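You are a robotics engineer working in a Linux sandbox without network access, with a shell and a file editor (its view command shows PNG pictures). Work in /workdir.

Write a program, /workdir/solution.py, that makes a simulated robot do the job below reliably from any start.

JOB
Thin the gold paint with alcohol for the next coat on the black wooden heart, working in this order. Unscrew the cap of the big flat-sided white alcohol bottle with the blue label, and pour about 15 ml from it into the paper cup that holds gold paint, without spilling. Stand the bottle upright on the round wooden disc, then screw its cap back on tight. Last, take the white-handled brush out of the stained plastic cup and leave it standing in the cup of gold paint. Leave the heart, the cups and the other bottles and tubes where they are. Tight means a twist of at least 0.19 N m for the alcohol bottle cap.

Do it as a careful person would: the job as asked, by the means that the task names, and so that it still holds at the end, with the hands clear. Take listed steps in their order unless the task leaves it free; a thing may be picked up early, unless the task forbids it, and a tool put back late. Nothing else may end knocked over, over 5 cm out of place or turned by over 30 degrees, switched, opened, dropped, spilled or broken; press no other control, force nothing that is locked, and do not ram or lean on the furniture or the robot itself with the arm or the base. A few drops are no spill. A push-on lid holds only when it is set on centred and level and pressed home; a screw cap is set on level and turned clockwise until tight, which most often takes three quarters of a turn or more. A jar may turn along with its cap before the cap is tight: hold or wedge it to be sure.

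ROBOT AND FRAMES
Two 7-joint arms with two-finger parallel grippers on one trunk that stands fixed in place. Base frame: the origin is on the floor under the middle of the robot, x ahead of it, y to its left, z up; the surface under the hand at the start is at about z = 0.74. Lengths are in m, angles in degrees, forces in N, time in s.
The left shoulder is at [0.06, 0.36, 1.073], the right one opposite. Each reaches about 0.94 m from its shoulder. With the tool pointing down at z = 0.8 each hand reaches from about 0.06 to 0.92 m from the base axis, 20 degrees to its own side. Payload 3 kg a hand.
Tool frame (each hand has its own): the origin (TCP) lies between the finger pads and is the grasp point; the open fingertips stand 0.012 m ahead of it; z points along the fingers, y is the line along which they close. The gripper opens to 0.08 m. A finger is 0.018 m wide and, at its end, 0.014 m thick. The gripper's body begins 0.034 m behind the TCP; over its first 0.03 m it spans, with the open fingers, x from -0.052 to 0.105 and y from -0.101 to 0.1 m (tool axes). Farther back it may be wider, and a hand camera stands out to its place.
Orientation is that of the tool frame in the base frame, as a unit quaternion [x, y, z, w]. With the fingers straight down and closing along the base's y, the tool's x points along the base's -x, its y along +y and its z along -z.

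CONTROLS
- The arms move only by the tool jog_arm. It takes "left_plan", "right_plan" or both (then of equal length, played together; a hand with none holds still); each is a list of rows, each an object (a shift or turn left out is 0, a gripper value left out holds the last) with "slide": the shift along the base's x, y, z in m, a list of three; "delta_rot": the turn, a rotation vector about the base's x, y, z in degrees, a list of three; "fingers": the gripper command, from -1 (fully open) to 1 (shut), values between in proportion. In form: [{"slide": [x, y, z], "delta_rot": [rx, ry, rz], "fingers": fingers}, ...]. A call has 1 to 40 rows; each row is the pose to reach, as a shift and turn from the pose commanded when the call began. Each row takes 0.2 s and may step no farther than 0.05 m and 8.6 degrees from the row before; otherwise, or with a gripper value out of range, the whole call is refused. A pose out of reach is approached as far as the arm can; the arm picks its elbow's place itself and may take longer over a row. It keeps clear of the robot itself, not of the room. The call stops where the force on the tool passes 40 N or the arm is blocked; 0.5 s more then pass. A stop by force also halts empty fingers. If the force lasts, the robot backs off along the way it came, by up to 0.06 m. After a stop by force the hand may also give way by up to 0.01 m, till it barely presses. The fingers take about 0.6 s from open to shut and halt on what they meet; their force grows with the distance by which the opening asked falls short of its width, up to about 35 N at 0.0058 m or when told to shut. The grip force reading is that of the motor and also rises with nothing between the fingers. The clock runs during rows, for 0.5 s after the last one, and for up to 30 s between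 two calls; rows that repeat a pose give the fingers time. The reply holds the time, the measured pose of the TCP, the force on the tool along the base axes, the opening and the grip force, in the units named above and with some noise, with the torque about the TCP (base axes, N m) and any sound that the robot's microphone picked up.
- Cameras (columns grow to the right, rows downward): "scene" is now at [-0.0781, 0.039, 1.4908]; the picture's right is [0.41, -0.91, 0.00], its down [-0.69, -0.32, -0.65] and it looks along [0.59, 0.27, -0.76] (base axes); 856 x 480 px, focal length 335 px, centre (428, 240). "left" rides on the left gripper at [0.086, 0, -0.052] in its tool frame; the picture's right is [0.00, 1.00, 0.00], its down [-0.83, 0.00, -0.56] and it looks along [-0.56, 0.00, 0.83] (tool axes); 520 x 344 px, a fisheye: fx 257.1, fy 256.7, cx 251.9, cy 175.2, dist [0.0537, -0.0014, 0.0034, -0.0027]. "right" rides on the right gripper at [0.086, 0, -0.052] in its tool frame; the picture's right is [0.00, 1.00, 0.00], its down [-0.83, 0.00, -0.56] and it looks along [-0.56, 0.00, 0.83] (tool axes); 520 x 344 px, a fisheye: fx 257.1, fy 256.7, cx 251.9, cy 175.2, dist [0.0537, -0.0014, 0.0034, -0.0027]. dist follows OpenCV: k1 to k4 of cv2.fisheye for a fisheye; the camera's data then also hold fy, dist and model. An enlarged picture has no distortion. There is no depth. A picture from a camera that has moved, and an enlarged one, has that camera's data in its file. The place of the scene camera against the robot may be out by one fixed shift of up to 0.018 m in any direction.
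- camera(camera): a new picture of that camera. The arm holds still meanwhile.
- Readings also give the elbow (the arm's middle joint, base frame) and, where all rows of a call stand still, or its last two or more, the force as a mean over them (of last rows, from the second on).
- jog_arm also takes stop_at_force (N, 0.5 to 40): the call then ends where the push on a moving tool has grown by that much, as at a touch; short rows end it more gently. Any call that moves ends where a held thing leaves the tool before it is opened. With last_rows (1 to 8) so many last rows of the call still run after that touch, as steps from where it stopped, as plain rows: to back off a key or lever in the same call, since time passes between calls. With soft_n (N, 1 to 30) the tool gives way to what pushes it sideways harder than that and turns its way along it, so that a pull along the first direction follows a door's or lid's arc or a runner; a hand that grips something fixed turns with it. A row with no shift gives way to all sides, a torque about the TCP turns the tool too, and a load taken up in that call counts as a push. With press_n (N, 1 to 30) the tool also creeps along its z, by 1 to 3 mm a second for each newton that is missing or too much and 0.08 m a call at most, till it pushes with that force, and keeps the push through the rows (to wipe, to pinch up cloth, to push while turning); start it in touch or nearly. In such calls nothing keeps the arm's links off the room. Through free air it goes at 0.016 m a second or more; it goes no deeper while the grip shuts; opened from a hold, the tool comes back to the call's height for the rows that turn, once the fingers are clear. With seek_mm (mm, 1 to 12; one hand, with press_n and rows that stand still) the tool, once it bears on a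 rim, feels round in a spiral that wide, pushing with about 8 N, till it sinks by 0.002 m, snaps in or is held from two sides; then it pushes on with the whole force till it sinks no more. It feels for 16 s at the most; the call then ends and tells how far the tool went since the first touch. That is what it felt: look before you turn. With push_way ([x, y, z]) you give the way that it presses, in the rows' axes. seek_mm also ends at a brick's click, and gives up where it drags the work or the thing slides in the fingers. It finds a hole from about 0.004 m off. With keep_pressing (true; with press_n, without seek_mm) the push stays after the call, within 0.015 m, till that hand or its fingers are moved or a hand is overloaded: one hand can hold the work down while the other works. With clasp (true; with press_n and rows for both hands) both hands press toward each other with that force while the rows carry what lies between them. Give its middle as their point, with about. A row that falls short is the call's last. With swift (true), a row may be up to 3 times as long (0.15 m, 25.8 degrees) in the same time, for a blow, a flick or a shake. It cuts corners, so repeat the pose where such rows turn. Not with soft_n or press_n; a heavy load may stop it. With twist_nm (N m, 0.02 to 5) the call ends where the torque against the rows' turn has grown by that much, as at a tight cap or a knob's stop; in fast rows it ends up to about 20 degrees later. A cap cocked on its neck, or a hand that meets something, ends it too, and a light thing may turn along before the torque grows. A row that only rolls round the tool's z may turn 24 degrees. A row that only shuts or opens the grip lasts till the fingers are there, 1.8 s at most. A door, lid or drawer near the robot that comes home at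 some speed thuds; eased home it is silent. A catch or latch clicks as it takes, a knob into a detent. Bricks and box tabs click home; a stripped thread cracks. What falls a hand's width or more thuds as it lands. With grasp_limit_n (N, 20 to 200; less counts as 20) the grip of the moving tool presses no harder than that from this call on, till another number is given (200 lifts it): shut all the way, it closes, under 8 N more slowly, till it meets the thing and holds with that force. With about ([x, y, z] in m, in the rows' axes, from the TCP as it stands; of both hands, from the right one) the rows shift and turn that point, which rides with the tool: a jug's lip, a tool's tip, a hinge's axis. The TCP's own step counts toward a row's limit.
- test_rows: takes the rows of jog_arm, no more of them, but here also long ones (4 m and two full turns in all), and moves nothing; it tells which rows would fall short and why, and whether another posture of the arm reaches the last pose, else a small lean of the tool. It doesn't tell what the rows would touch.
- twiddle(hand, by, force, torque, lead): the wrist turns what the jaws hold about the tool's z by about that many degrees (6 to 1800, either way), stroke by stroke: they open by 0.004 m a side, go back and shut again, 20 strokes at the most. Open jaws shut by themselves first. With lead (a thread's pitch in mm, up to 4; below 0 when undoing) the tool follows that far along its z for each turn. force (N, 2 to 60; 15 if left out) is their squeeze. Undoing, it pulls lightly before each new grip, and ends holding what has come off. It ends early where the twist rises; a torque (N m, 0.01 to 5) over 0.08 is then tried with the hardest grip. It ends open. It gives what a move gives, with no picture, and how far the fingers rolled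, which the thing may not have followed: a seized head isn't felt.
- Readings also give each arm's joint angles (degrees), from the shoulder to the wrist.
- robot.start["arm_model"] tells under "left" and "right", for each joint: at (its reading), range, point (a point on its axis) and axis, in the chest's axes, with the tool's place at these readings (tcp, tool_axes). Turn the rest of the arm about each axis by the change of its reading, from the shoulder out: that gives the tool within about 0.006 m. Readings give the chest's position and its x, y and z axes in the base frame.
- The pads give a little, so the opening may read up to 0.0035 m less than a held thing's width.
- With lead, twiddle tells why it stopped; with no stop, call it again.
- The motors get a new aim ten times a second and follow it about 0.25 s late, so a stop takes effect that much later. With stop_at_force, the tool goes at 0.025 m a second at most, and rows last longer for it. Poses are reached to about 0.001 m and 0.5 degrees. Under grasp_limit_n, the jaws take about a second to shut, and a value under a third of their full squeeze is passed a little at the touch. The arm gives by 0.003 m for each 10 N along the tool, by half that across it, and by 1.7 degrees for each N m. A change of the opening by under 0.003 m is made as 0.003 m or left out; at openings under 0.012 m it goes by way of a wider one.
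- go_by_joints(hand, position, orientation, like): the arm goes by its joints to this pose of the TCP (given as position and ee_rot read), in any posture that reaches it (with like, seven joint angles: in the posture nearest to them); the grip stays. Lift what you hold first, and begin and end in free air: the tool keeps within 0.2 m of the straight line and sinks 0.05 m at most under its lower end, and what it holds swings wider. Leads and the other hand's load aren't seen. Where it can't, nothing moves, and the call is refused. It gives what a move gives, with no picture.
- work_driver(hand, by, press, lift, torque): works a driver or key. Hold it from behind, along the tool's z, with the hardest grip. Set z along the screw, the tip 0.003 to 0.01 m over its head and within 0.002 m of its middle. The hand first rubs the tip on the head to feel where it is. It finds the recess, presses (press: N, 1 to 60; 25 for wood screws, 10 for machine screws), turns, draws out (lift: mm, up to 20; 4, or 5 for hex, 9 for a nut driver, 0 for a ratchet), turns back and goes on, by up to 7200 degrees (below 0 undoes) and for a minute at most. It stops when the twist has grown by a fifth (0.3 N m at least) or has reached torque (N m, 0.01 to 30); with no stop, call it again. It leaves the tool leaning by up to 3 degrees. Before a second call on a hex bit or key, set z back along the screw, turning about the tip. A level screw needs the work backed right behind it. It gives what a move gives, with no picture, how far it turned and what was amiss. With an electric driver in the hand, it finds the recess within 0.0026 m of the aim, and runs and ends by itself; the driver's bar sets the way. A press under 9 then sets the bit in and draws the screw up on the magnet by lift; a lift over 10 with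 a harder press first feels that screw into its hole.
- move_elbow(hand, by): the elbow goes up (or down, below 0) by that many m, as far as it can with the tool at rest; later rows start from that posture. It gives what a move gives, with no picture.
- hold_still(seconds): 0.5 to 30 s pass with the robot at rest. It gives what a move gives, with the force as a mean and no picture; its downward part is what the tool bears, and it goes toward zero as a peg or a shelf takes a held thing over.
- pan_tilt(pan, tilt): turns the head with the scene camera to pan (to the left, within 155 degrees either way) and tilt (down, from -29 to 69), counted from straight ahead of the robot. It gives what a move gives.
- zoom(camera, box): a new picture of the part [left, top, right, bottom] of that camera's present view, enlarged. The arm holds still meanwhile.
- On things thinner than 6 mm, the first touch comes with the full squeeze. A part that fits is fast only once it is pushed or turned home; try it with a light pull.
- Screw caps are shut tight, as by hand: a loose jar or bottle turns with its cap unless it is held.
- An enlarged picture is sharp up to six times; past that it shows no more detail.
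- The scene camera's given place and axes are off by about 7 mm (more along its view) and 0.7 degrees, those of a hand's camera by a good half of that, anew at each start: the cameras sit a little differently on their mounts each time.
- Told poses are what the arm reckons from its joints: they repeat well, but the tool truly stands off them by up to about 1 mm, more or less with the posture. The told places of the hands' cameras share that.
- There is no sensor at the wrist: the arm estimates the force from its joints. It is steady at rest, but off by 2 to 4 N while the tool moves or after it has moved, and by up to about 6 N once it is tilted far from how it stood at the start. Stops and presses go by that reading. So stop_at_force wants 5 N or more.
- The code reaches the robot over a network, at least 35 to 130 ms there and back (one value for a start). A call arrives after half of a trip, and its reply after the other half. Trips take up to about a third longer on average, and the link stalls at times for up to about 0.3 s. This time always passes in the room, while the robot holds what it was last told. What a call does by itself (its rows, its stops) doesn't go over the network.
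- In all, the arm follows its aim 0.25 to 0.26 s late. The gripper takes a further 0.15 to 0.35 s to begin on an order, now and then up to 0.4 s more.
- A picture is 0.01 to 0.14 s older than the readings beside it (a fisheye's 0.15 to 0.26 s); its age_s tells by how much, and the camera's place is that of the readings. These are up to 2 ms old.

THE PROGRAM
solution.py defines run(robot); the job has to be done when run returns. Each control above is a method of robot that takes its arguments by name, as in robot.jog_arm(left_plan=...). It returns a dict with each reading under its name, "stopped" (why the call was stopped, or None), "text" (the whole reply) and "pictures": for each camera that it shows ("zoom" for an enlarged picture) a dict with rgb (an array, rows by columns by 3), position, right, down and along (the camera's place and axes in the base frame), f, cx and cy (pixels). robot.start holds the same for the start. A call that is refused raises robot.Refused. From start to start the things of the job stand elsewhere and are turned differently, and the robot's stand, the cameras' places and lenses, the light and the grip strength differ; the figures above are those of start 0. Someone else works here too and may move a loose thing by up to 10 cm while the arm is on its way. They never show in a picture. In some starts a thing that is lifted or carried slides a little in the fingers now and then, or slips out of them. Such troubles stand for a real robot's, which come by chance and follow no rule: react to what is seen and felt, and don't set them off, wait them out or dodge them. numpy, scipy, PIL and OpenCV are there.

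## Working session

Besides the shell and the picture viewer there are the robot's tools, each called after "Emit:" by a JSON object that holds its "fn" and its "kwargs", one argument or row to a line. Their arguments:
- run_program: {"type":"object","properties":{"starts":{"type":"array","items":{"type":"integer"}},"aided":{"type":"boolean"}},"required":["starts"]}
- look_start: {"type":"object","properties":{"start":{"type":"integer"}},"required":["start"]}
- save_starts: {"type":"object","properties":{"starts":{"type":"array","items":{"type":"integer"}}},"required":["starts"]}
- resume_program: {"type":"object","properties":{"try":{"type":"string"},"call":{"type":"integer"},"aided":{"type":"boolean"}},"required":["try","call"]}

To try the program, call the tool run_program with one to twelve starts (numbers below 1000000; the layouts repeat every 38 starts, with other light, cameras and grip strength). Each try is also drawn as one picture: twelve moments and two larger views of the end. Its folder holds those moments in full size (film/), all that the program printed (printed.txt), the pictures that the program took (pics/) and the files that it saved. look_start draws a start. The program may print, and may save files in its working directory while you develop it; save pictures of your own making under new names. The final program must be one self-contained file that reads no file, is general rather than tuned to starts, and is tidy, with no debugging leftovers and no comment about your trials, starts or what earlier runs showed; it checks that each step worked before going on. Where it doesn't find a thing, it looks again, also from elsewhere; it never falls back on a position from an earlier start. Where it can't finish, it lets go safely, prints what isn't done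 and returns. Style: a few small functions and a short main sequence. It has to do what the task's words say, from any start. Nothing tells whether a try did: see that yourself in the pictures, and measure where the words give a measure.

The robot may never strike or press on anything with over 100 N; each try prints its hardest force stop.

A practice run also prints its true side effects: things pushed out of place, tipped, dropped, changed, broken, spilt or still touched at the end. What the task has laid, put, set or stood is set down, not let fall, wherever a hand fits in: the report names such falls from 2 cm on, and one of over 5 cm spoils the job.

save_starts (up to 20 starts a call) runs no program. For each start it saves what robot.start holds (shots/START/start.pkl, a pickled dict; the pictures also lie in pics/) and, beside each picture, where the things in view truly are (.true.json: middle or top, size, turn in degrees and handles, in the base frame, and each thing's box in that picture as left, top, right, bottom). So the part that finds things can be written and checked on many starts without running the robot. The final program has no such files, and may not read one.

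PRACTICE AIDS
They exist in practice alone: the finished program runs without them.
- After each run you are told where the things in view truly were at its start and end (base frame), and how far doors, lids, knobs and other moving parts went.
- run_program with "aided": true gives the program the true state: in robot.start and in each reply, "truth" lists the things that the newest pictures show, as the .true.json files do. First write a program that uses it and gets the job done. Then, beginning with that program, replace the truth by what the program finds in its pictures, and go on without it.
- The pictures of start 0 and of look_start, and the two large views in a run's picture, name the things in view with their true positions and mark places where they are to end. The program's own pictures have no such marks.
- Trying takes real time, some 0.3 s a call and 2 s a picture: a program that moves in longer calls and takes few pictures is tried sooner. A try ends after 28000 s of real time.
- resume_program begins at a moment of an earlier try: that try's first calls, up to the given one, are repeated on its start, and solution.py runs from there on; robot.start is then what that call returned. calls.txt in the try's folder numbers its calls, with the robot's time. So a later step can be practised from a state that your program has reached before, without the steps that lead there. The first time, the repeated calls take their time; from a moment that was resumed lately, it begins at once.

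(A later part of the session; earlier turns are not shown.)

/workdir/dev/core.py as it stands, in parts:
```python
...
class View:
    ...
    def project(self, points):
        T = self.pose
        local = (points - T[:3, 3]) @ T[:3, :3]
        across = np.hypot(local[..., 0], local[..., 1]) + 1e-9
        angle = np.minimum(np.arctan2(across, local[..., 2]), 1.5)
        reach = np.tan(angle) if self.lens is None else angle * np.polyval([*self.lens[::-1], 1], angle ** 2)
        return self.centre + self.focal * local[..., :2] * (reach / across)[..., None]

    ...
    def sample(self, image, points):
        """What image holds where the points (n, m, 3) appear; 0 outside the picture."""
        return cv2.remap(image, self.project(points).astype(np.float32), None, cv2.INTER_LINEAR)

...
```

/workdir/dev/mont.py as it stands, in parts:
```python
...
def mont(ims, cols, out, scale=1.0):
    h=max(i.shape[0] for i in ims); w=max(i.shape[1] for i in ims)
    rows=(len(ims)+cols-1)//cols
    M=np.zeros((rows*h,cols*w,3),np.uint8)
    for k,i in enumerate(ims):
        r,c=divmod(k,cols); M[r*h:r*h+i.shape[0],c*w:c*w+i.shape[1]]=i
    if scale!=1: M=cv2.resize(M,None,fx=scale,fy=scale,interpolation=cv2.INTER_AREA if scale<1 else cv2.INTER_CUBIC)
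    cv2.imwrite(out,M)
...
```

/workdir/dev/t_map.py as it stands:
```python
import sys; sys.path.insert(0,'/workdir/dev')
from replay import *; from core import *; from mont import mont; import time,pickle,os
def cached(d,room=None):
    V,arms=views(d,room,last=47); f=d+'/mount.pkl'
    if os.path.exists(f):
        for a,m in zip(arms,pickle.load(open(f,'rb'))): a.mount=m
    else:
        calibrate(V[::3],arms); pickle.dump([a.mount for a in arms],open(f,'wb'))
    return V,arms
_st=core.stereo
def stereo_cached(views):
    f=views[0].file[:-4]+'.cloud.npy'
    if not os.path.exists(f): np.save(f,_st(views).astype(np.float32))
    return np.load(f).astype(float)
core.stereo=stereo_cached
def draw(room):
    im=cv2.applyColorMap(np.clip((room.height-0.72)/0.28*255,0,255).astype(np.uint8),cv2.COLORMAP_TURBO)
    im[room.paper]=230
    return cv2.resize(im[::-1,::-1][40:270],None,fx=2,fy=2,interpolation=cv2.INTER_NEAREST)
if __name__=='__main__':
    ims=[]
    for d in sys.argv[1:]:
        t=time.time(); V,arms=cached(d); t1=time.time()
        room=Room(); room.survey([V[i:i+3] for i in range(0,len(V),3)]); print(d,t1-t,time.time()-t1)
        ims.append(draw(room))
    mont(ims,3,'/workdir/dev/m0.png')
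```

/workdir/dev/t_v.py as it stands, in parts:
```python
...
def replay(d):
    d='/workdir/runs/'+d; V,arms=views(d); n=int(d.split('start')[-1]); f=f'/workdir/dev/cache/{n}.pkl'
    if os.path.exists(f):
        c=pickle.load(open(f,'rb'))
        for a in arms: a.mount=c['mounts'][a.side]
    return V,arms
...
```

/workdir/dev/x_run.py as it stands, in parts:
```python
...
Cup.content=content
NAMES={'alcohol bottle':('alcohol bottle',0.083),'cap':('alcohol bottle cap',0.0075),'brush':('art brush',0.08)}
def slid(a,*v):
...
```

Emit:
{"fn": "run_program", "kwargs": {
  "starts": [56,57,58,59,62,63],
  "aided": true
}}

```text
start 56: the program ran to its end; ended at 1070 s after 642 calls; force stops 0; side effects: none; picture: runs/036_start56/film.png
truly, at the start (base frame, m): alcohol bottle middle [0.955, 0.228, 0.823], turned 30.0 degrees; gold paint cup middle [0.726, 0.116, 0.768], turned -70.0 degrees; round blank middle [0.427, 0.229, 0.743], turned -108.0 degrees; art brush middle [0.822, 0.233, 0.814], turned 179.0 degrees; gold paint flip lid middle [0.532, -0.054, 0.836], turned to -0.0 degrees (shut 0.0, open 150.0); gold paint cap middle [0.532, -0.054, 0.824], turned -1.0 degrees; pearl paint flip lid middle [0.557, 0.002, 0.836], turned to -0.0 degrees (shut 0.0, open 150.0); pearl paint cap middle [0.557, 0.002, 0.824], turned -5.0 degrees; gold paint bottle middle [0.532, -0.054, 0.784], turned -1.0 degrees; portion cup middle [0.691, -0.199, 0.766], turned 157.0 degrees; pearl paint bottle middle [0.557, 0.002, 0.784], turned -5.0 degrees; portion cup middle [0.694, -0.07, 0.766], turned 161.0 degrees; painted heart middle [0.747, -0.157, 0.795], turned -90.0 degrees; texture paste tube middle [0.68, 0.289, 0.837], turned 169.0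 degrees; red paint tube middle [0.623, 0.26, 0.83], turned 173.0 degrees; portion cup middle [0.805, -0.062, 0.766], turned 152.0 degrees
truly, at the end (base frame, m): alcohol bottle middle [0.429, 0.227, 0.829], turned -77.0 degrees; gold paint cup middle [0.726, 0.116, 0.768], turned -70.0 degrees; round blank middle [0.428, 0.23, 0.743], turned -108.0 degrees; art brush middle [0.701, 0.102, 0.812], turned 112.0 degrees; tote lid middle [0.525, 0.745, 0.886], turned -90.0 degrees
truly, parts that move: gold paint flip lid turns from 0 (shut) to 150 (open) degrees: -0 at the start, -0 to -0 on the way, -0 at the end; pearl paint flip lid turns from 0 (shut) to 150 (open) degrees: -0 at the start, -0 to -0 on the way, -0 at the end; alcohol sprayer trigger turns from 0 (shut) to 20 (open) degrees: -0 at the start, -0 to -0 on the way, -0 at the end; medium pump slides from 0 (shut) to 13 (open) mm: -0 at the start, -0 to -0 on the way, -0 at the end; heat tool switch turns from 9 (shut) to -9 (open) degrees: 9 at the start, 9 to 9 on the way, 9 at the end; box lid turns from 0 (shut) to 170 (open) degrees: -0 at the start, -0 to -0 on the way, -0 at the end
[1 t=252]   REFUSED go_by_joints it found no way there; nothing moved
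[2 t=516] dose right [130. -35.] 82.9:-0.9/0.0 84.7:5.2/4.2 84.7:8.5/7.8 85.2:13.0/12.3 85.0:15.1/14.9 paint 13.0 h 0.052 final [15.1] [3 t=756] [4 t=818] pecks 1 off(tool) [-0.3  0.3  0. ] z 3.5 screwed 445 two [5 t=1013] The job is done.

start 57: the program ran to its end; ended at 1010 s after 599 calls; force stops 0; side effects: none; picture: runs/036_start57/film.png
truly, at the start (base frame, m): alcohol bottle middle [0.872, 0.204, 0.823], turned 90.0 degrees; gold paint cup middle [0.512, 0.179, 0.768], turned 50.0 degrees; round blank middle [0.255, -0.141, 0.743], turned -92.0 degrees; art brush middle [0.822, 0.133, 0.814], turned 179.0 degrees; pearl paint flip lid middle [0.557, -0.098, 0.836], turned to -0.0 degrees (shut 0.0, open 150.0); gold paint flip lid middle [0.532, -0.154, 0.836], turned to -0.0 degrees (shut 0.0, open 150.0); tote lid middle [0.525, 0.645, 0.886], turned -90.0 degrees; pearl paint cap middle [0.557, -0.098, 0.824], turned -5.0 degrees; gold paint cap middle [0.532, -0.154, 0.824], turned -1.0 degrees; texture paste tube middle [0.68, 0.189, 0.837], turned 169.0 degrees; red paint tube middle [0.623, 0.16, 0.83], turned 173.0 degrees; pearl paint bottle middle [0.557, -0.098, 0.784], turned -5.0 degrees; gold paint bottle middle [0.532, -0.154, 0.784], turned -1.0 degrees; red stir stick middle [0.577, 0.046, 0.791], turned -20.0 degrees; portion cup middle [0.694, -0.171, 0.766], turned 161.0 degrees; tube cap middle [0.68, 0.189, 0.754], turned 169.0 degrees
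truly, at the end (base frame, m): alcohol bottle middle [0.252, -0.141, 0.829], turned 178.0 degrees; gold paint cup middle [0.512, 0.179, 0.768], turned 50.0 degrees; round blank middle [0.253, -0.141, 0.743], turned -91.0 degrees; art brush middle [0.515, 0.15, 0.812], turned 122.0 degrees; tote lid middle [0.525, 0.645, 0.886], turned -90.0 degrees
truly, parts that move: pearl paint flip lid turns from 0 (shut) to 150 (open) degrees: -0 at the start, -0 to -0 on the way, -0 at the end; gold paint flip lid turns from 0 (shut) to 150 (open) degrees: -0 at the start, -0 to -0 on the way, -0 at the end; alcohol sprayer trigger turns from 0 (shut) to 20 (open) degrees: -0 at the start, -0 to -0 on the way, -0 at the end; medium pump slides from 0 (shut) to 13 (open) mm: -0 at the start, -0 to -0 on the way, -0 at the end; box lid turns from 0 (shut) to 170 (open) degrees: -0 at the start, -0 to -0 on the way, -0 at the end
[1 t=235] [2 t=484] dose right [40. 35.] 82.4:0.9/0.0 83.5:1.6/0.6 84.4:3.2/3.6 85.0:5.1/6.0 85.6:8.7/9.3 86.0:13.5/13.4 85.3:15.0/14.9 paint 11.8 h 0.036 final [14.2] [3 t=740] [4 t=786] pecks 1 off(tool) [ 0.6 -0.4  0.2] z 4.4 screwed 452 two [5 t=948] The job is done.

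start 58: the program ran to its end; ended at 1194 s after 654 calls; force stops 0; side effects: none; picture: runs/036_start58/film.png
truly, at the start (base frame, m): alcohol bottle middle [0.894, -0.029, 0.823], turned 7.0 degrees; gold paint cup middle [0.426, 0.087, 0.768], turned -102.0 degrees; round blank middle [0.41, -0.087, 0.743], turned 96.0 degrees; art brush middle [0.822, 0.083, 0.814], turned 179.0 degrees; pearl paint flip lid middle [0.557, -0.148, 0.836], turned to -0.0 degrees (shut 0.0, open 150.0); gold paint flip lid middle [0.532, -0.204, 0.836], turned to -0.0 degrees (shut 0.0, open 150.0); pearl paint cap middle [0.557, -0.148, 0.824], turned -5.0 degrees; gold paint cap middle [0.532, -0.204, 0.824], turned -1.0 degrees; pearl paint bottle middle [0.557, -0.148, 0.784], turned -5.0 degrees; gold paint bottle middle [0.532, -0.204, 0.784], turned -1.0 degrees; texture paste tube middle [0.68, 0.139, 0.837], turned 169.0 degrees; red paint tube middle [0.623, 0.11, 0.83], turned 173.0 degrees; red stir stick middle [0.577, -0.004, 0.791], turned -20.0 degrees; portion cup middle [0.694, -0.221, 0.766], turned 161.0 degrees; red paint cup middle [0.585, 0.011, 0.768], turned -6.0 degrees; tube cap middle [0.623, 0.11, 0.751], turned 173.0 degrees
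truly, at the end (base frame, m): alcohol bottle middle [0.405, -0.084, 0.829], turned 59.0 degrees; gold paint cup middle [0.426, 0.087, 0.768], turned -102.0 degrees; round blank middle [0.41, -0.087, 0.743], turned 96.0 degrees; art brush middle [0.451, 0.101, 0.812], turned 171.0 degrees; tote lid middle [0.525, 0.595, 0.886], turned -90.0 degrees
truly, parts that move: pearl paint flip lid turns from 0 (shut) to 150 (open) degrees: -0 at the start, -0 to -0 on the way, -0 at the end; gold paint flip lid turns from 0 (shut) to 150 (open) degrees: -0 at the start, -0 to -0 on the way, -0 at the end; alcohol sprayer trigger turns from 0 (shut) to 20 (open) degrees: -0 at the start, -0 to -0 on the way, -0 at the end; medium pump slides from 0 (shut) to 13 (open) mm: -0 at the start, -0 to -0 on the way, -0 at the end
[1 t=256]   stopped: jog_arm stopped in row 4 (right hand): the held thing left the tool; the commanded pose is now the measured one
< open_bottle fetch lift move call t=306> Trouble: the alcohol bottle has slipped out of the fingers.
  stopped: jog_arm stopped in row 1 (right hand): the held thing left the tool; the commanded pose is now the measured one
[2 t=614] slid alcoh 4 t=668 err 1>3 tilt 0; slid alcoh 4 t=700 err 4>1 tilt -1; dose right [110.   0.] 81.2:2.2/1.5 81.7:5.1/4.9 slid alcoh 8 t=802 err 1>1 tilt -1; 79.5:5.1/5.1 80.8:7.1/6.3 81.5:9.4/9.0 82.0:12.9/12.6 81.9:15.3/15.1 paint 11.8 h 0.03 final [15.0] [3 t=868] slid alcoh 5 t=900 err 2>4 tilt -0; [4 t=926] pecks 1 off(tool) [-0.1  0.1 -0. ] z 5.3 screwed 444 two [5 t=1131] slid brush 5 t=1172 err 2>2 tilt -0; The job is done.

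start 59: the program ran to its end; ended at 1091 s after 651 calls; force stops 0; side effects: none; picture: runs/036_start59/film.png
truly, at the start (base frame, m): alcohol bottle middle [0.914, 0.084, 0.823], turned -28.0 degrees; gold paint cup middle [0.497, -0.025, 0.768], turned -13.0 degrees; round blank middle [0.338, 0.179, 0.743], turned -144.0 degrees; art brush middle [0.822, 0.133, 0.814], turned 179.0 degrees; gold paint flip lid middle [0.532, -0.154, 0.836], turned to -0.0 degrees (shut 0.0, open 150.0); gold paint cap middle [0.532, -0.154, 0.824], turned -1.0 degrees; pearl paint flip lid middle [0.557, -0.098, 0.836], turned to -0.0 degrees (shut 0.0, open 150.0); pearl paint cap middle [0.557, -0.098, 0.824], turned -5.0 degrees; gold paint bottle middle [0.532, -0.154, 0.784], turned -1.0 degrees; pearl paint bottle middle [0.557, -0.098, 0.784], turned -5.0 degrees; red paint tube middle [0.623, 0.16, 0.83], turned 173.0 degrees; portion cup middle [0.694, -0.171, 0.766], turned 161.0 degrees; texture paste tube middle [0.68, 0.189, 0.837], turned 169.0 degrees; red stir stick middle [0.577, 0.046, 0.791], turned -20.0 degrees; portion cup middle [0.691, -0.299, 0.766], turned 157.0 degrees; painted heart middle [0.747, -0.257, 0.795], turned -90.0 degrees
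truly, at the end (base frame, m): alcohol bottle middle [0.339, 0.176, 0.829], turned -15.0 degrees; gold paint cup middle [0.496, -0.027, 0.768], turned -13.0 degrees; round blank middle [0.337, 0.179, 0.743], turned -144.0 degrees; art brush middle [0.521, -0.012, 0.812], turned 104.0 degrees; tote lid middle [0.525, 0.645, 0.886], turned -90.0 degrees
truly, parts that move: gold paint flip lid turns from 0 (shut) to 150 (open) degrees: -0 at the start, -0 to -0 on the way, -0 at the end; pearl paint flip lid turns from 0 (shut) to 150 (open) degrees: -0 at the start, -0 to -0 on the way, -0 at the end; alcohol sprayer trigger turns from 0 (shut) to 20 (open) degrees: -0 at the start, -0 to -0 on the way, -0 at the end; medium pump slides from 0 (shut) to 13 (open) mm: -0 at the start, -0 to -0 on the way, -0 at the end; box lid turns from 0 (shut) to 170 (open) degrees: -0 at the start, -0 to -0 on the way, -0 at the end
[1 t=245] [2 t=507] dose left [270.   0.] slid alcoh 5 t=651 err 1>3 tilt -1; 81.5:1.3/0.3 82.4:2.9/3.0 83.1:5.8/6.1 83.6:10.6/10.1 84.0:16.2/15.2 paint 13.0 h 0.032 final [15.8] [3 t=782] [4 t=849] pecks 1 off(tool) [ 0.2 -0.3  0.2] z 4.5 screwed 449 two [5 t=1038] slid brush 8 t=1072 err 1>3 tilt -3; The job is done.

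start 62: the program ran to its end; ended at 1140 s after 671 calls; force stops 0; side effects: none; picture: runs/036_start62/film.png
truly, at the start (base frame, m): alcohol bottle middle [0.946, 0.244, 0.823], turned -96.0 degrees; gold paint cup middle [0.759, 0.086, 0.768], turned -107.0 degrees; round blank middle [0.41, -0.055, 0.743], turned -148.0 degrees; art brush middle [0.822, 0.233, 0.814], turned 179.0 degrees; texture paste tube middle [0.68, 0.289, 0.837], turned 169.0 degrees; red paint tube middle [0.624, 0.26, 0.83], turned 173.0 degrees; gold paint flip lid middle [0.532, -0.054, 0.836], turned to -0.0 degrees (shut 0.0, open 150.0); gold paint cap middle [0.532, -0.054, 0.824], turned -1.0 degrees; painted heart middle [0.747, -0.157, 0.795], turned -90.0 degrees; pearl paint flip lid middle [0.557, 0.002, 0.836], turned to -0.0 degrees (shut 0.0, open 150.0); portion cup middle [0.691, -0.199, 0.766], turned 157.0 degrees; pearl paint cap middle [0.557, 0.002, 0.824], turned -5.0 degrees; portion cup middle [0.694, -0.071, 0.766], turned 161.0 degrees; tube cap middle [0.68, 0.289, 0.754], turned 169.0 degrees; tube cap middle [0.624, 0.26, 0.751], turned 173.0 degrees; silver stir stick middle [0.732, 0.204, 0.791], turned 87.0 degrees
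truly, at the end (base frame, m): alcohol bottle middle [0.41, -0.055, 0.829], turned 88.0 degrees; gold paint cup middle [0.759, 0.086, 0.768], turned -107.0 degrees; round blank middle [0.41, -0.055, 0.743], turned -148.0 degrees; art brush middle [0.756, 0.115, 0.812], turned 172.0 degrees; tote lid middle [0.525, 0.745, 0.886], turned -90.0 degrees
truly, parts that move: gold paint flip lid turns from 0 (shut) to 150 (open) degrees: -0 at the start, -0 to -0 on the way, -0 at the end; pearl paint flip lid turns from 0 (shut) to 150 (open) degrees: -0 at the start, -0 to -0 on the way, -0 at the end; alcohol sprayer trigger turns from 0 (shut) to 20 (open) degrees: -0 at the start, -0 to -0 on the way, -0 at the end; medium pump slides from 0 (shut) to 13 (open) mm: -0 at the start, -0 to -0 on the way, -0 at the end; heat tool switch turns from 9 (shut) to -9 (open) degrees: 9 at the start, 9 to 9 on the way, 9 at the end; box lid turns from 0 (shut) to 170 (open) degrees: -0 at the start, -0 to -0 on the way, -0 at the end
[1 t=234] [2 t=489] slid alcoh 12 t=584 err 7>1 tilt 0; dose right [320.  35.] 81.7:-1.3/0.0 83.1:1.9/0.9 83.9:1.6/2.4 slid alcoh 8 t=728 err 3>1 tilt 0; 81.8:1.9/2.2 83.3:3.5/3.0 slid alcoh 6 t=750 err 2>0 tilt -0; 82.4:4.2/3.5 83.5:5.1/4.6 84.3:7.8/7.6 84.8:11.6/11.3 85.2:14.7/14.8 paint 12.7 h 0.048 final [14.7] [3 t=816] [4 t=879] pecks 1 off(tool) [-0.  0. -0.] z 3.6 screwed 454 two [5 t=1082] The job is done.

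start 63: the program ran to its end; ended at 1071 s after 628 calls; force stops 0; side effects: none; picture: runs/036_start63/film.png
truly, at the start (base frame, m): alcohol bottle middle [0.929, 0.196, 0.823], turned -148.0 degrees; gold paint cup middle [0.705, -0.001, 0.768], turned -115.0 degrees; round blank middle [0.231, 0.115, 0.743], turned 162.0 degrees; art brush middle [0.822, 0.133, 0.814], turned 179.0 degrees; gold paint flip lid middle [0.532, -0.154, 0.836], turned to -0.0 degrees (shut 0.0, open 150.0); pearl paint flip lid middle [0.557, -0.098, 0.836], turned to -0.0 degrees (shut 0.0, open 150.0); gold paint cap middle [0.532, -0.154, 0.824], turned -1.0 degrees; pearl paint cap middle [0.557, -0.098, 0.824], turned -5.0 degrees; gold paint bottle middle [0.532, -0.154, 0.784], turned -1.0 degrees; pearl paint bottle middle [0.557, -0.098, 0.784], turned -5.0 degrees; portion cup middle [0.694, -0.171, 0.766], turned 161.0 degrees; red stir stick middle [0.577, 0.046, 0.791], turned -20.0 degrees; red paint tube middle [0.623, 0.16, 0.83], turned 173.0 degrees; painted heart middle [0.747, -0.257, 0.795], turned -90.0 degrees; texture paste tube middle [0.68, 0.189, 0.837], turned 169.0 degrees; portion cup middle [0.691, -0.299, 0.766], turned 157.0 degrees
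truly, at the end (base frame, m): alcohol bottle middle [0.231, 0.118, 0.829], turned -1.0 degrees; gold paint cup middle [0.705, -0.001, 0.768], turned -115.0 degrees; round blank middle [0.231, 0.115, 0.743], turned 162.0 degrees; art brush middle [0.692, -0.027, 0.812], turned 143.0 degrees; tote lid middle [0.525, 0.645, 0.886], turned -90.0 degrees
truly, parts that move: gold paint flip lid turns from 0 (shut) to 150 (open) degrees: -0 at the start, -0 to -0 on the way, -0 at the end; pearl paint flip lid turns from 0 (shut) to 150 (open) degrees: -0 at the start, -0 to -0 on the way, -0 at the end; alcohol sprayer trigger turns from 0 (shut) to 20 (open) degrees: -0 at the start, -0 to -0 on the way, -0 at the end; medium pump slides from 0 (shut) to 13 (open) mm: -0 at the start, -0 to -0 on the way, -0 at the end; box lid turns from 0 (shut) to 170 (open) degrees: -0 at the start, -0 to -0 on the way, -0 at the end
[1 t=250] [2 t=508] dose right [60.  0.] 68.3:-2.2/0.0 69.1:-2.2/0.0 slid alcoh 5 t=623 err 1>3 tilt -1; 70.0:-2.2/0.0 71.4:-2.2/0.0 72.8:-2.2/0.0 74.0:-2.2/0.0 75.2:-2.2/0.0 76.5:-2.2/0.0 77.7:-1.9/0.0 78.9:-2.2/0.0 80.1:2.8/2.4 80.7:8.1/7.2 81.1:15.3/14.3 paint 11.5 h 0.034 final [15.3] [3 t=756] slid alcoh 7 t=779 err 2>1 tilt -1; [4 t=801] pecks 1 off(tool) [-0.3 -0.  -0. ] z 4.0 screwed 445 two [5 t=999] The job is done.
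```

```bash
cd /workdir; for n in 56 57 58 59 62 63; do cp runs/036_start$n/survey.pkl dev/cache/$n.pkl; done; cat dev/t_v.py dev/t_snap.py dev/fake.py dev/t_sh.py dev/t_tr.py; python3 dev/t_tr.py 036_start58 'alcohol bottle' | head -30
```

```text
from world import *
def replay(d):
    d='/workdir/runs/'+d; V,arms=views(d); n=int(d.split('start')[-1]); f=f'/workdir/dev/cache/{n}.pkl'
    if os.path.exists(f):
        c=pickle.load(open(f,'rb'))
        for a in arms: a.mount=c['mounts'][a.side]
    return V,arms
def yaw(T): return round(np.degrees(np.arctan2(T[1,0],T[0,0])),1)
if __name__=='__main__':
  V,arms=replay('017_start51'); ims=[]
  for v in V[3:]:
    b=Bottle(pose([0.4193,-0.4067,0.74])@turn(z=-118)); b.capped=False; p=b.place.copy()
    c=circles([v],*(b.circle[0],b.circle[1]+TABLE),b.place,0.03)
    ok=find(b,[v],b.place,0.012); print(v.file[-14:],ok,((b.place-p)*1000).round(1),yaw(b.pose),c[1][:2],c[2][:1],round(b.fit([v],0.001),2),end=' | ')
    k=Cap(pose([0.24,-0.1445,0.74])); p=k.place.copy(); c=circles([v],k.circle[0],k.circle[1]+TABLE,k.place,0.03)
    ok=find(k,[v],k.place,0.012); print(ok,((k.place-p)*1000).round(1),c[1][:2],c[2][:1])
    ims+=[overlay(v,b,260),overlay(v,k,260,half=25)]
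  mont(ims[:12],6,'/tmp/m.png')
from t_v import *
import fake
def restore(run,tag,upto=None):
    """arms (on a kinematic fake) and things at snapshot tag, with the robot's state after log entry upto"""
    n=int(run.split('start')[-1]); s=pickle.load(open(f'/workdir/runs/{run}/snap_{tag}.pkl','rb')); robot=fake.Fake(n%38)
    robot.st.update(s['state'])
    if upto is not None:
        for e in [json.loads(l) for l in open(f'/workdir/runs/{run}/log.jsonl')][:upto]: robot.st.update({k:v for k,v in e['r'].items() if k!='refused'})
    state=dict(robot.st); room=Room(); arms=[Arm(robot,state,side,room) for side in('right','left')]; arms[0].other,arms[1].other=arms[::-1]
    brush=Brush(); things=[Bottle(),Cap(),Cup(),Disc(),brush,Tumbler()]; things[5].brush=brush
    room.things=[things[i] for i in s['inroom']]; room.points,room.white,room.paper,room.known,h=s['room']
    for t,v in zip(things,s['things']): vars(t).update({a:b for a,b in v.items() if a!='brush'})
    room.set_height(h)
    for a,(i,g,m) in zip(arms,s['held']): a.held=None if i is None else things[i]; a.grasp=g; a.mount=m
    return arms,things
if __name__=='__main__':
    arms,things=restore('024_start55',5,506)
    things[4].pose=things[2].pose@things[2].rest
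    for a in arms:
        print(a.side,a.joints,a.pose[:3,3],a.clearance(np.array([a.joints,PARKED])),[a.route(PARKED) is not None for _ in range(3)])
import sys; sys.path.insert(0,'/workdir/dev')
import numpy as np, core, truth
from scipy.spatial.transform import Rotation
class Fake:
    """kinematic stand-in for the robot"""
    class Refused(Exception): pass
    def __init__(s,n):
        s.start=truth.start(n); s.st={k:v for k,v in s.start.items() if k!='pictures'}
        s.arms={h:core.Arm(None,s.st,h,None) for h in('left','right')}; s.n=0
    def _set(s,h,q):
        T=s.arms[h].forward(q)[0][0]
        s.st[h+'_joint angles']=q.tolist(); s.st[h+'_position']=T[:3,3].tolist(); s.st[h+'_ee_rot']=Rotation.from_matrix(T[:3,:3]).as_quat().tolist()
    def go_by_joints(s,hand,position,orientation,like):
        s._set(hand,np.array(like)); s.st['clock']+=1.5; s.n+=1; return dict(s.st,stopped=None)
    def jog_arm(s,left_plan=None,right_plan=None,**k):
        for h,pl in(('left',left_plan),('right',right_plan)):
            if not pl: continue
            a=s.arms[h]; T0=a.pose; q=a.joints[None]
            for r in pl:
                G=core.pose(T0[:3,3]+r.get('slide',[0,0,0]),core.turn(*r.get('delta_rot',[0,0,0]))[:3,:3]@T0[:3,:3])
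                q,ok=a.inverse(G[None],q)
                if 'fingers' in r: s.st[h+'_opening']=(1-r['fingers'])*0.04
            s._set(h,q[0]); s.st['clock']+=0.2*len(pl)+0.5
        s.n+=1
        return dict(s.st,stopped=None,text='' if ok[0] else 'out of reach')
    def camera(s,camera): return {'pictures':{}}
def _cam(s,camera):
    p=dict(s.start['pictures'][camera]); T=s.arms[camera].pose@core.CAMERA
    p.update(position=T[:3,3],right=T[:3,0],down=T[:3,1],along=T[:3,2]); return {'pictures':{camera:p}}
Fake.camera=_cam
Fake.hold_still=lambda s,seconds: dict(s.st,stopped=None)
from t_v import *
V,arms=replay(sys.argv[1]); V=[v for v in V if float(sys.argv[2])<=v.state['clock']<=float(sys.argv[3])][:12]
print([(v.file.split('/')[-1],v.state['clock']) for v in V]); mont([show(v) for v in V],4,'/tmp/m.png',0.75)
import sys,json
L=[json.loads(l) for l in open(f'/workdir/runs/{sys.argv[1]}/log.jsonl')]; last=None; c=0
for i,e in enumerate(L):
    c=e['r'].get('clock',c)
    for t in e['r'].get('truth') or []:
        if t['name']==sys.argv[2] and (t['centre'],t['tilt'])!=last: last=(t['centre'],t['tilt']); print(i,c,t['centre'],t['yaw'],t['tilt'])
0 0.0 [0.894, -0.029, 0.823] 7.0 0
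222 305.6 [0.894, -0.032, 0.823] 7.0 0
253 388.0 [0.894, -0.033, 0.837] 7.0 0
254 391.1 [0.894, -0.032, 1.022] 7.0 0
255 394.9 [0.656, -0.28, 1.128] -44.0 0
256 396.4 [0.57, -0.298, 0.937] -57.0 0
257 397.5 [0.534, -0.306, 0.882] -60.0 0
258 398.7 [0.534, -0.306, 0.864] -60.0 0
259 404.0 [0.535, -0.305, 0.823] -61.0 0
260 405.3 [0.534, -0.306, 0.823] -61.0 0
261 406.6 [0.534, -0.305, 0.823] -61.0 0
275 434.9 [0.533, -0.306, 0.823] -61.0 0
283 447.2 [0.534, -0.306, 0.823] -61.0 0
284 448.5 [0.533, -0.306, 0.823] -61.0 0
287 454.9 [0.533, -0.305, 0.823] -61.0 0
288 456.0 [0.533, -0.306, 0.823] -61.0 0
295 470.1 [0.533, -0.305, 0.823] -61.0 0
296 471.1 [0.533, -0.306, 0.823] -61.0 0
299 477.5 [0.534, -0.306, 0.823] -61.0 0
300 478.8 [0.533, -0.306, 0.823] -61.0 0
311 500.5 [0.533, -0.305, 0.823] -61.0 0
312 501.7 [0.533, -0.306, 0.823] -61.0 0
368 662.5 [0.531, -0.307, 0.823] -63.0 0
369 664.0 [0.53, -0.306, 0.837] -63.0 0
370 665.6 [0.531, -0.306, 0.903] -63.0 0
371 666.8 [0.531, -0.306, 0.904] -63.0 0
378 685.2 [0.511, -0.289, 0.932] -64.0 0
379 687.2 [0.449, -0.208, 0.985] -57.0 0
380 689.0 [0.415, -0.029, 0.936] -75.0 0
381 690.5 [0.457, -0.029, 0.872] -73.0 0
```

```bash
cd /workdir; cat dev/world.py | head -60; python3 dev/t_tr.py 035_start49 'alcohol bottle' | tail -3; /tmp/py t_sh.py 035_start49 277 420
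```

```text
from t_fit import *
def stand(n):
    """table frame -> base frame of layout n"""
    b=truth.things(n%38)['art brush']; a=round((b['yaw']-179)/45)*45
    return pose([*b['centre'][:2],0])@turn(z=a)
def all_things(n):
    T=true_things(n); S=stand(n)
    T['brush']=Brush(S@pose([0,-0.040,0.7447])@turn(x=-30)); T['tumbler']=Tumbler(); T["tumbler"].brush=T["brush"]; T['tumbler'].pose=S@pose([0,-0.026,TABLE]); return T
def synthetic(n):
    W=np.load('/workdir/dev/world.npz'); room=Room(); T=all_things(n); room.things=list(T.values())
    P=apply(np.linalg.inv(stand(n)),Room.CELLS.reshape(-1,3)); ij=((P[:,:2]-W['o'])/0.003).round().astype(int).clip(0,len(W['h'])-1)
    h=W['h'][ij[:,0],ij[:,1]].reshape(room.paper.shape); room.paper=W['p'][ij[:,0],ij[:,1]].reshape(room.paper.shape)
    room.set_height(h); return room,T
if __name__=='__main__':
    o=np.array([-1.1,-1.2]); g=np.stack(np.broadcast_arrays(o[0]+np.arange(700)[:,None]*0.003,o[1]+np.arange(700)*0.003,TABLE),-1)
    H=[];PP=[]
    for d in sorted(glob.glob('/workdir/runs/012_*')):
        n=int(d.split('start')[-1]); V,arms=cached(d); room=Room(); room.things=list(all_things(n).values()); st=[V[i:i+3] for i in range(0,len(V),3)]; room.survey(st)
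        B=apply(stand(n),g); ij=room.index(B).round().astype(int)[...,:2].clip(0,len(room.paper)-1)
        ok=(sights(st,Room.CELLS+0.18*UP)>1.5)[ij[...,0],ij[...,1]]&(B[...,0]>0.2)
        H.append(np.where(ok,room.height[ij[...,0],ij[...,1]],np.nan)); PP.append(room.paper[ij[...,0],ij[...,1]]); print(d,flush=True)
    h=np.nan_to_num(np.nanpercentile(H,65,axis=0),nan=TABLE); p=np.mean(PP,0)>0.3
    np.savez('world.npz',h=h,p=p&(h<TABLE+0.014),o=o)
209 274.0 [0.819, 0.005, 0.838] 124.0 0
210 275.8 [0.85, -0.071, 0.82] 123.0 51
211 277.3 [0.946, -0.045, 0.765] 45.0 90
[('254_left.png', 293.0), ('257_left.png', 297.0), ('260_left.png', 301.3), ('263_left.png', 307.1), ('267_left.png', 309.9), ('270_left.png', 313.3), ('273_left.png', 318.6), ('276_left.png', 322.4), ('280_left.png', 325.8), ('292_right.png', 372.9), ('293_zoom.png', 372.9), ('297_right.png', 378.8)]
```

View /tmp/m.png

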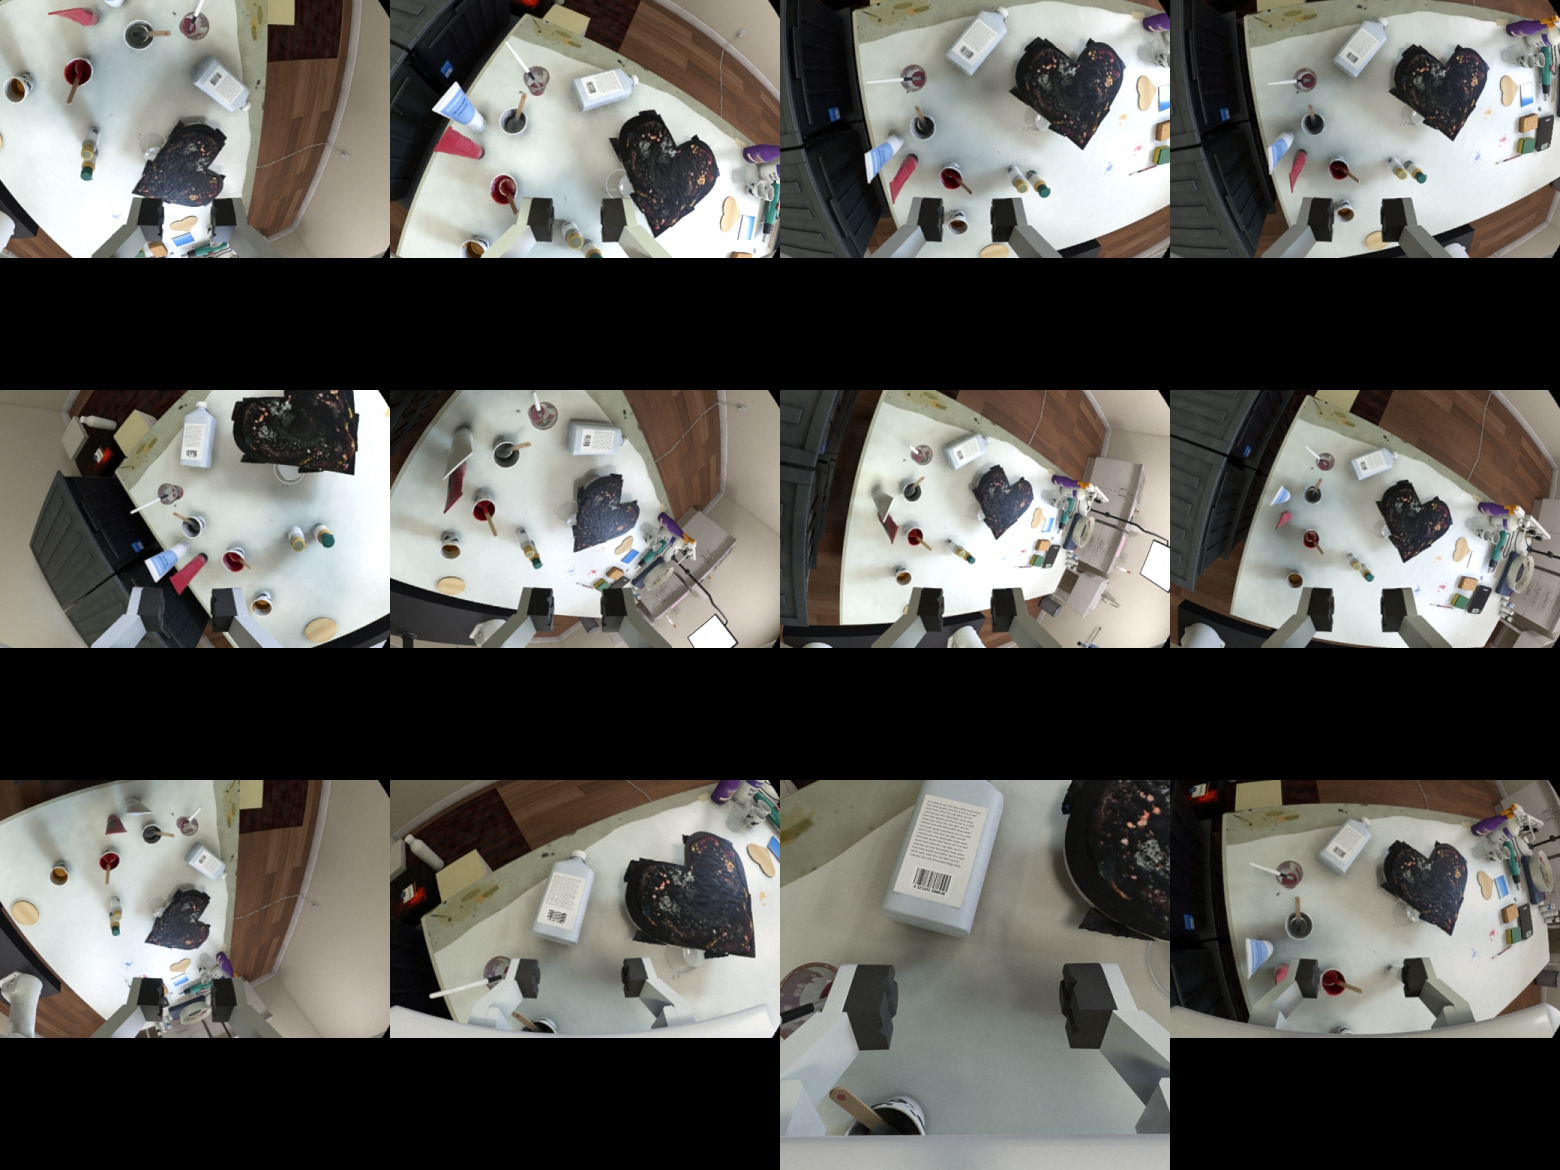

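```bash
cd /workdir; cat dev/t_fit.py | head -50; python3 dev/t_tr.py 035_start54 'alcohol bottle cap' | awk '$2>490' | head -30; cat > dev/t_f1.py <<'EOF'
from t_v import *
V,arms=replay('035_start54'); V=[v for v in V if 504<=v.state['clock']<=1100]
import json
L=[json.loads(l) for l in open('/workdir/runs/035_start54/log.jsonl')]
c=[t for e in L[317:340] for t in e['r'].get('truth') or [] if t['name']=='alcohol bottle cap'][-1]; print(c)
ims=[]
for v in V:
    p=np.array(c['centre']); 
    if v.sample(v.clear,p[None,None])>0.5:
        u=v.project(p); h=int(v.focal[0]*0.035/np.linalg.norm(p-v.eye)); 
        im=cv2.getRectSubPix(v.rgb,(2*h,2*h),tuple(map(float,u))); ims.append(cv2.resize(im,(260,260),interpolation=cv2.INTER_CUBIC)); print(v.file[-14:],v.state['clock'],h,end=' | ')
mont(ims[:18],6,'/tmp/m.png')
EOF
/tmp/py t_f1.py
```

```text
from t_map import *
def true_things(n):
    T=truth.things(n%38); out={}
    for k,c,name in(('disc',Disc,'round blank'),('cup',Cup,'gold paint cup'),('bottle',Bottle,'alcohol bottle')):
        t=T[name]; out[k]=c(pose([*t['centre'][:2],TABLE])@turn(z=t['yaw']*(k=='bottle')))
    return out
def overlay(v,th,size=200,half=None,found=True):
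    pts,nor,edge,w,scale=th.edges(v,0.002); pix=v.project(apply(th.pose,pts))
    if len(pix)<3: return np.zeros((size,size,3),np.uint8)
    c=(pix.max(0)+pix.min(0))/2; half=half or np.ptp(pix,axis=0).max()*0.65; k=size/2/half
    M=np.array([[k,0,size/2-k*c[0]],[0,k,size/2-k*c[1]]]); im=cv2.warpAffine(show(v),M,(size,size),flags=cv2.INTER_CUBIC)
    for p in pix: cv2.circle(im,tuple(((p*k+M[:,2])*16).astype(int)),14,(0,200,0),-1,cv2.LINE_AA,4)
    return im
if __name__=='__main__':
  for d in sys.argv[1:]:
    V,arms=cached(d); n=int(d.split('start')[-1]); print(d)
    for a in arms:
        print(' ',a.side,'mount',a.mount[:3,3]*1000,end=' ')
        for k,th in true_things(n).items():
            p0=th.place.copy(); U=[v for v in V if v.arm is a and np.linalg.norm(v.eye[:2]-p0[:2])<0.4]
            s=th.fit(U,0.008,free=list(th.free)+[2]) if U else 0
            print(k,len(U),round(s,2),np.round((th.place-p0)*1000,1),end=' ')
        print()
312 496.6 [0.428, -0.289, 0.971] 160.0 9
313 498.8 [0.394, -0.045, 0.882] -130.0 12
314 500.0 [0.317, 0.066, 0.807] -101.0 0
315 501.2 [0.318, 0.065, 0.788] -100.0 0
316 504.6 [0.34, -0.011, 0.755] -157.0 90
317 506.4 [0.342, -0.01, 0.754] -157.0 90
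320 510.9 [0.342, -0.01, 0.754] -156.0 89
558 973.0 [0.309, -0.015, 0.755] 3.0 90
559 974.6 [0.306, -0.015, 0.755] 3.0 90
595 1037.7 [0.309, -0.021, 0.755] -17.0 91
597 1040.7 [0.311, -0.022, 0.755] -19.0 90
614 1071.0 [0.311, -0.028, 0.755] -141.0 87
615 1072.6 [0.311, -0.029, 0.755] -142.0 87
616 1073.8 [0.315, -0.017, 0.756] -94.0 84
617 1075.6 [0.315, -0.016, 0.827] -74.0 85
618 1076.9 [0.39, -0.004, 0.873] -30.0 88
619 1078.0 [0.452, -0.016, 0.919] -28.0 91
620 1079.2 [0.555, -0.095, 1.024] -39.0 98
621 1081.7 [0.318, -0.596, 1.227] 151.0 85
622 1082.5 [0.319, -0.596, 1.226] 151.0 85
623 1092.6 [0.319, -0.601, 1.226] 153.0 85
624 1095.5 [0.53, -0.028, 0.981] -28.0 100
625 1096.7 [0.456, -0.003, 0.911] -25.0 93
626 1097.7 [0.369, -0.001, 0.849] -29.0 88
627 1098.6 [0.317, -0.011, 0.819] -39.0 85
631 1102.3 [0.351, -0.007, 0.835] -43.0 84
632 1103.6 [0.405, -0.021, 0.875] -48.0 85
633 1104.9 [0.416, -0.006, 0.747] -102.0 0
654 1137.4 [0.416, -0.006, 0.748] -102.0 0
655 1138.8 [0.416, -0.006, 0.762] -102.0 0
{'name': 'alcohol bottle cap', 'centre': [0.342, -0.01, 0.754], 'size': [0.029, 0.029, 0.015], 'yaw': -156.0, 'tilt': 89, 'foot_top_z': [0.735, 0.774]}
/398_right.png 597.8 24 | /401_right.png 599.2 24 | s/404_left.png 600.6 26 | /406_right.png 603.1 24 | s/411_left.png 608.8 27 | /537_right.png 864.7 23 | s/538_zoom.png 864.7 63 | /540_right.png 866.2 23 | s/541_zoom.png 866.2 18 | /553_right.png 887.0 23 | s/554_zoom.png 887.0 40 | /558_right.png 893.0 17 | /561_right.png 896.0 18 | /564_right.png 899.1 18 | /575_right.png 922.4 73 | /580_right.png 929.1 32 | /583_right.png 932.1 28 | /589_right.png 940.1 26 | /592_right.png 945.1 24 | /595_right.png 947.8 23 | /599_right.png 951.1 27 | /609_right.png 969.0 66 | s/610_zoom.png 969.0 141 | /629_right.png 1006.2 66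 | s/630_zoom.png 1006.2 140 | /634_right.png 1012.1 29 | /637_right.png 1015.5 30 | /640_right.png 1019.1 29 | /647_right.png 1033.7 70 | s/648_zoom.png 1033.7 149 | /667_right.png 1066.6 72 | s/668_zoom.png 1066.6 153 | /685_right.png 1099.7 69 | s/686_zoom.png 1099.7 147 | 
```

View /tmp/m.png

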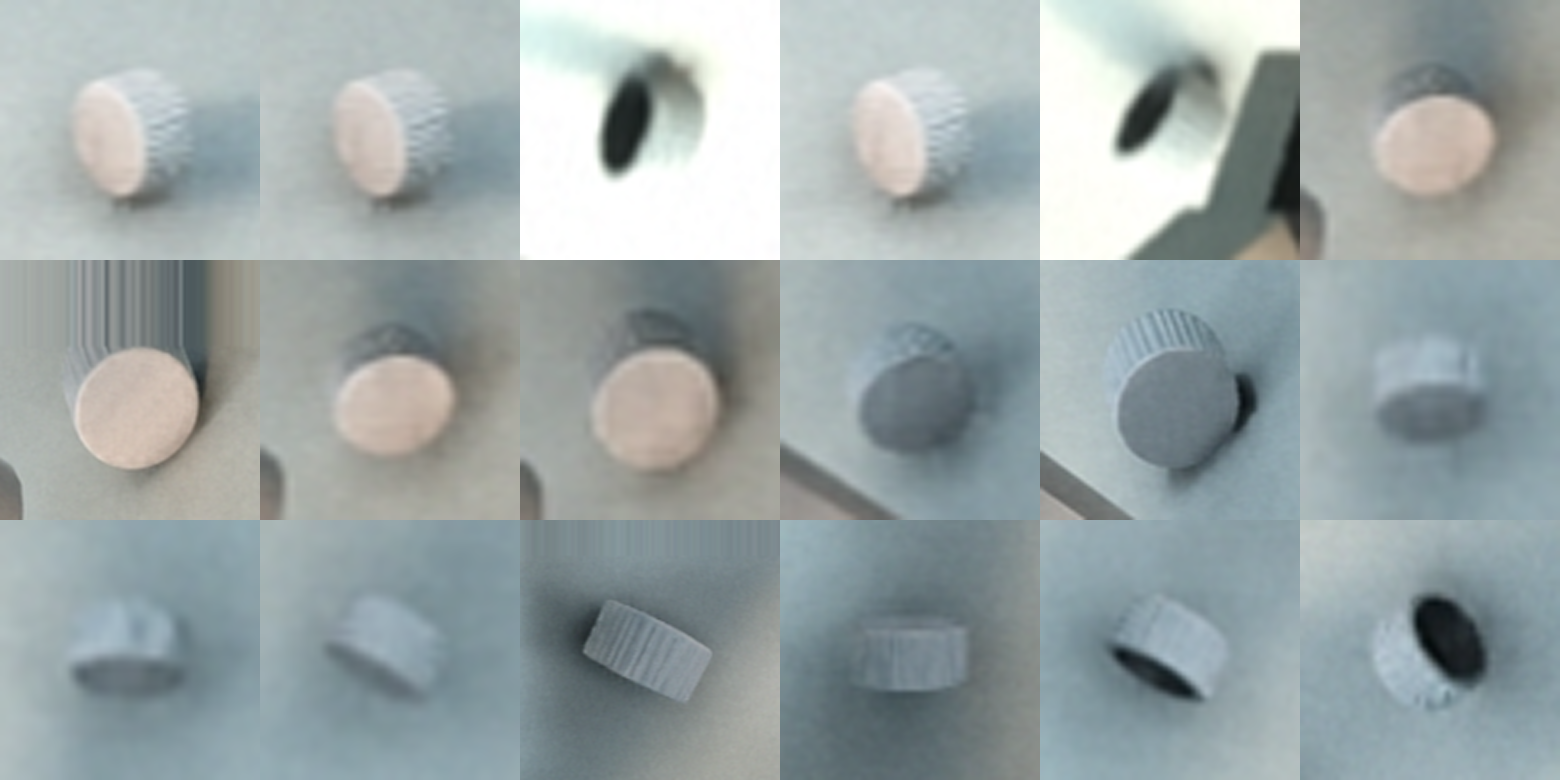

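```bash
cd /workdir; cat > dev/t_f2.py <<'EOF'
from t_v import *
ims=[]
for d in ('036_start56','036_start57','036_start58','036_start59','036_start62','036_start63'):
    V,arms=replay(d); Z=[v for v in V if v.lens is None]
    ims.append(cv2.resize(Z[-2].rgb,(400,400)))
mont(ims,3,'/tmp/m.png')
EOF
/tmp/py t_f2.py; python3 - <<'EOF'
import json
L=[json.loads(l) for l in open('/workdir/runs/036_start56/log.jsonl')]
print([t for t in L[0]['r']['truth'] if 'brush' in t['name']])
EOF
```

```text
[{'name': 'art brush', 'centre': [0.822, 0.233, 0.814], 'size': [0.008, 0.008, 0.16], 'yaw': 179.0, 'tilt': 30, 'foot_top_z': [0.743, 0.885]}]
```

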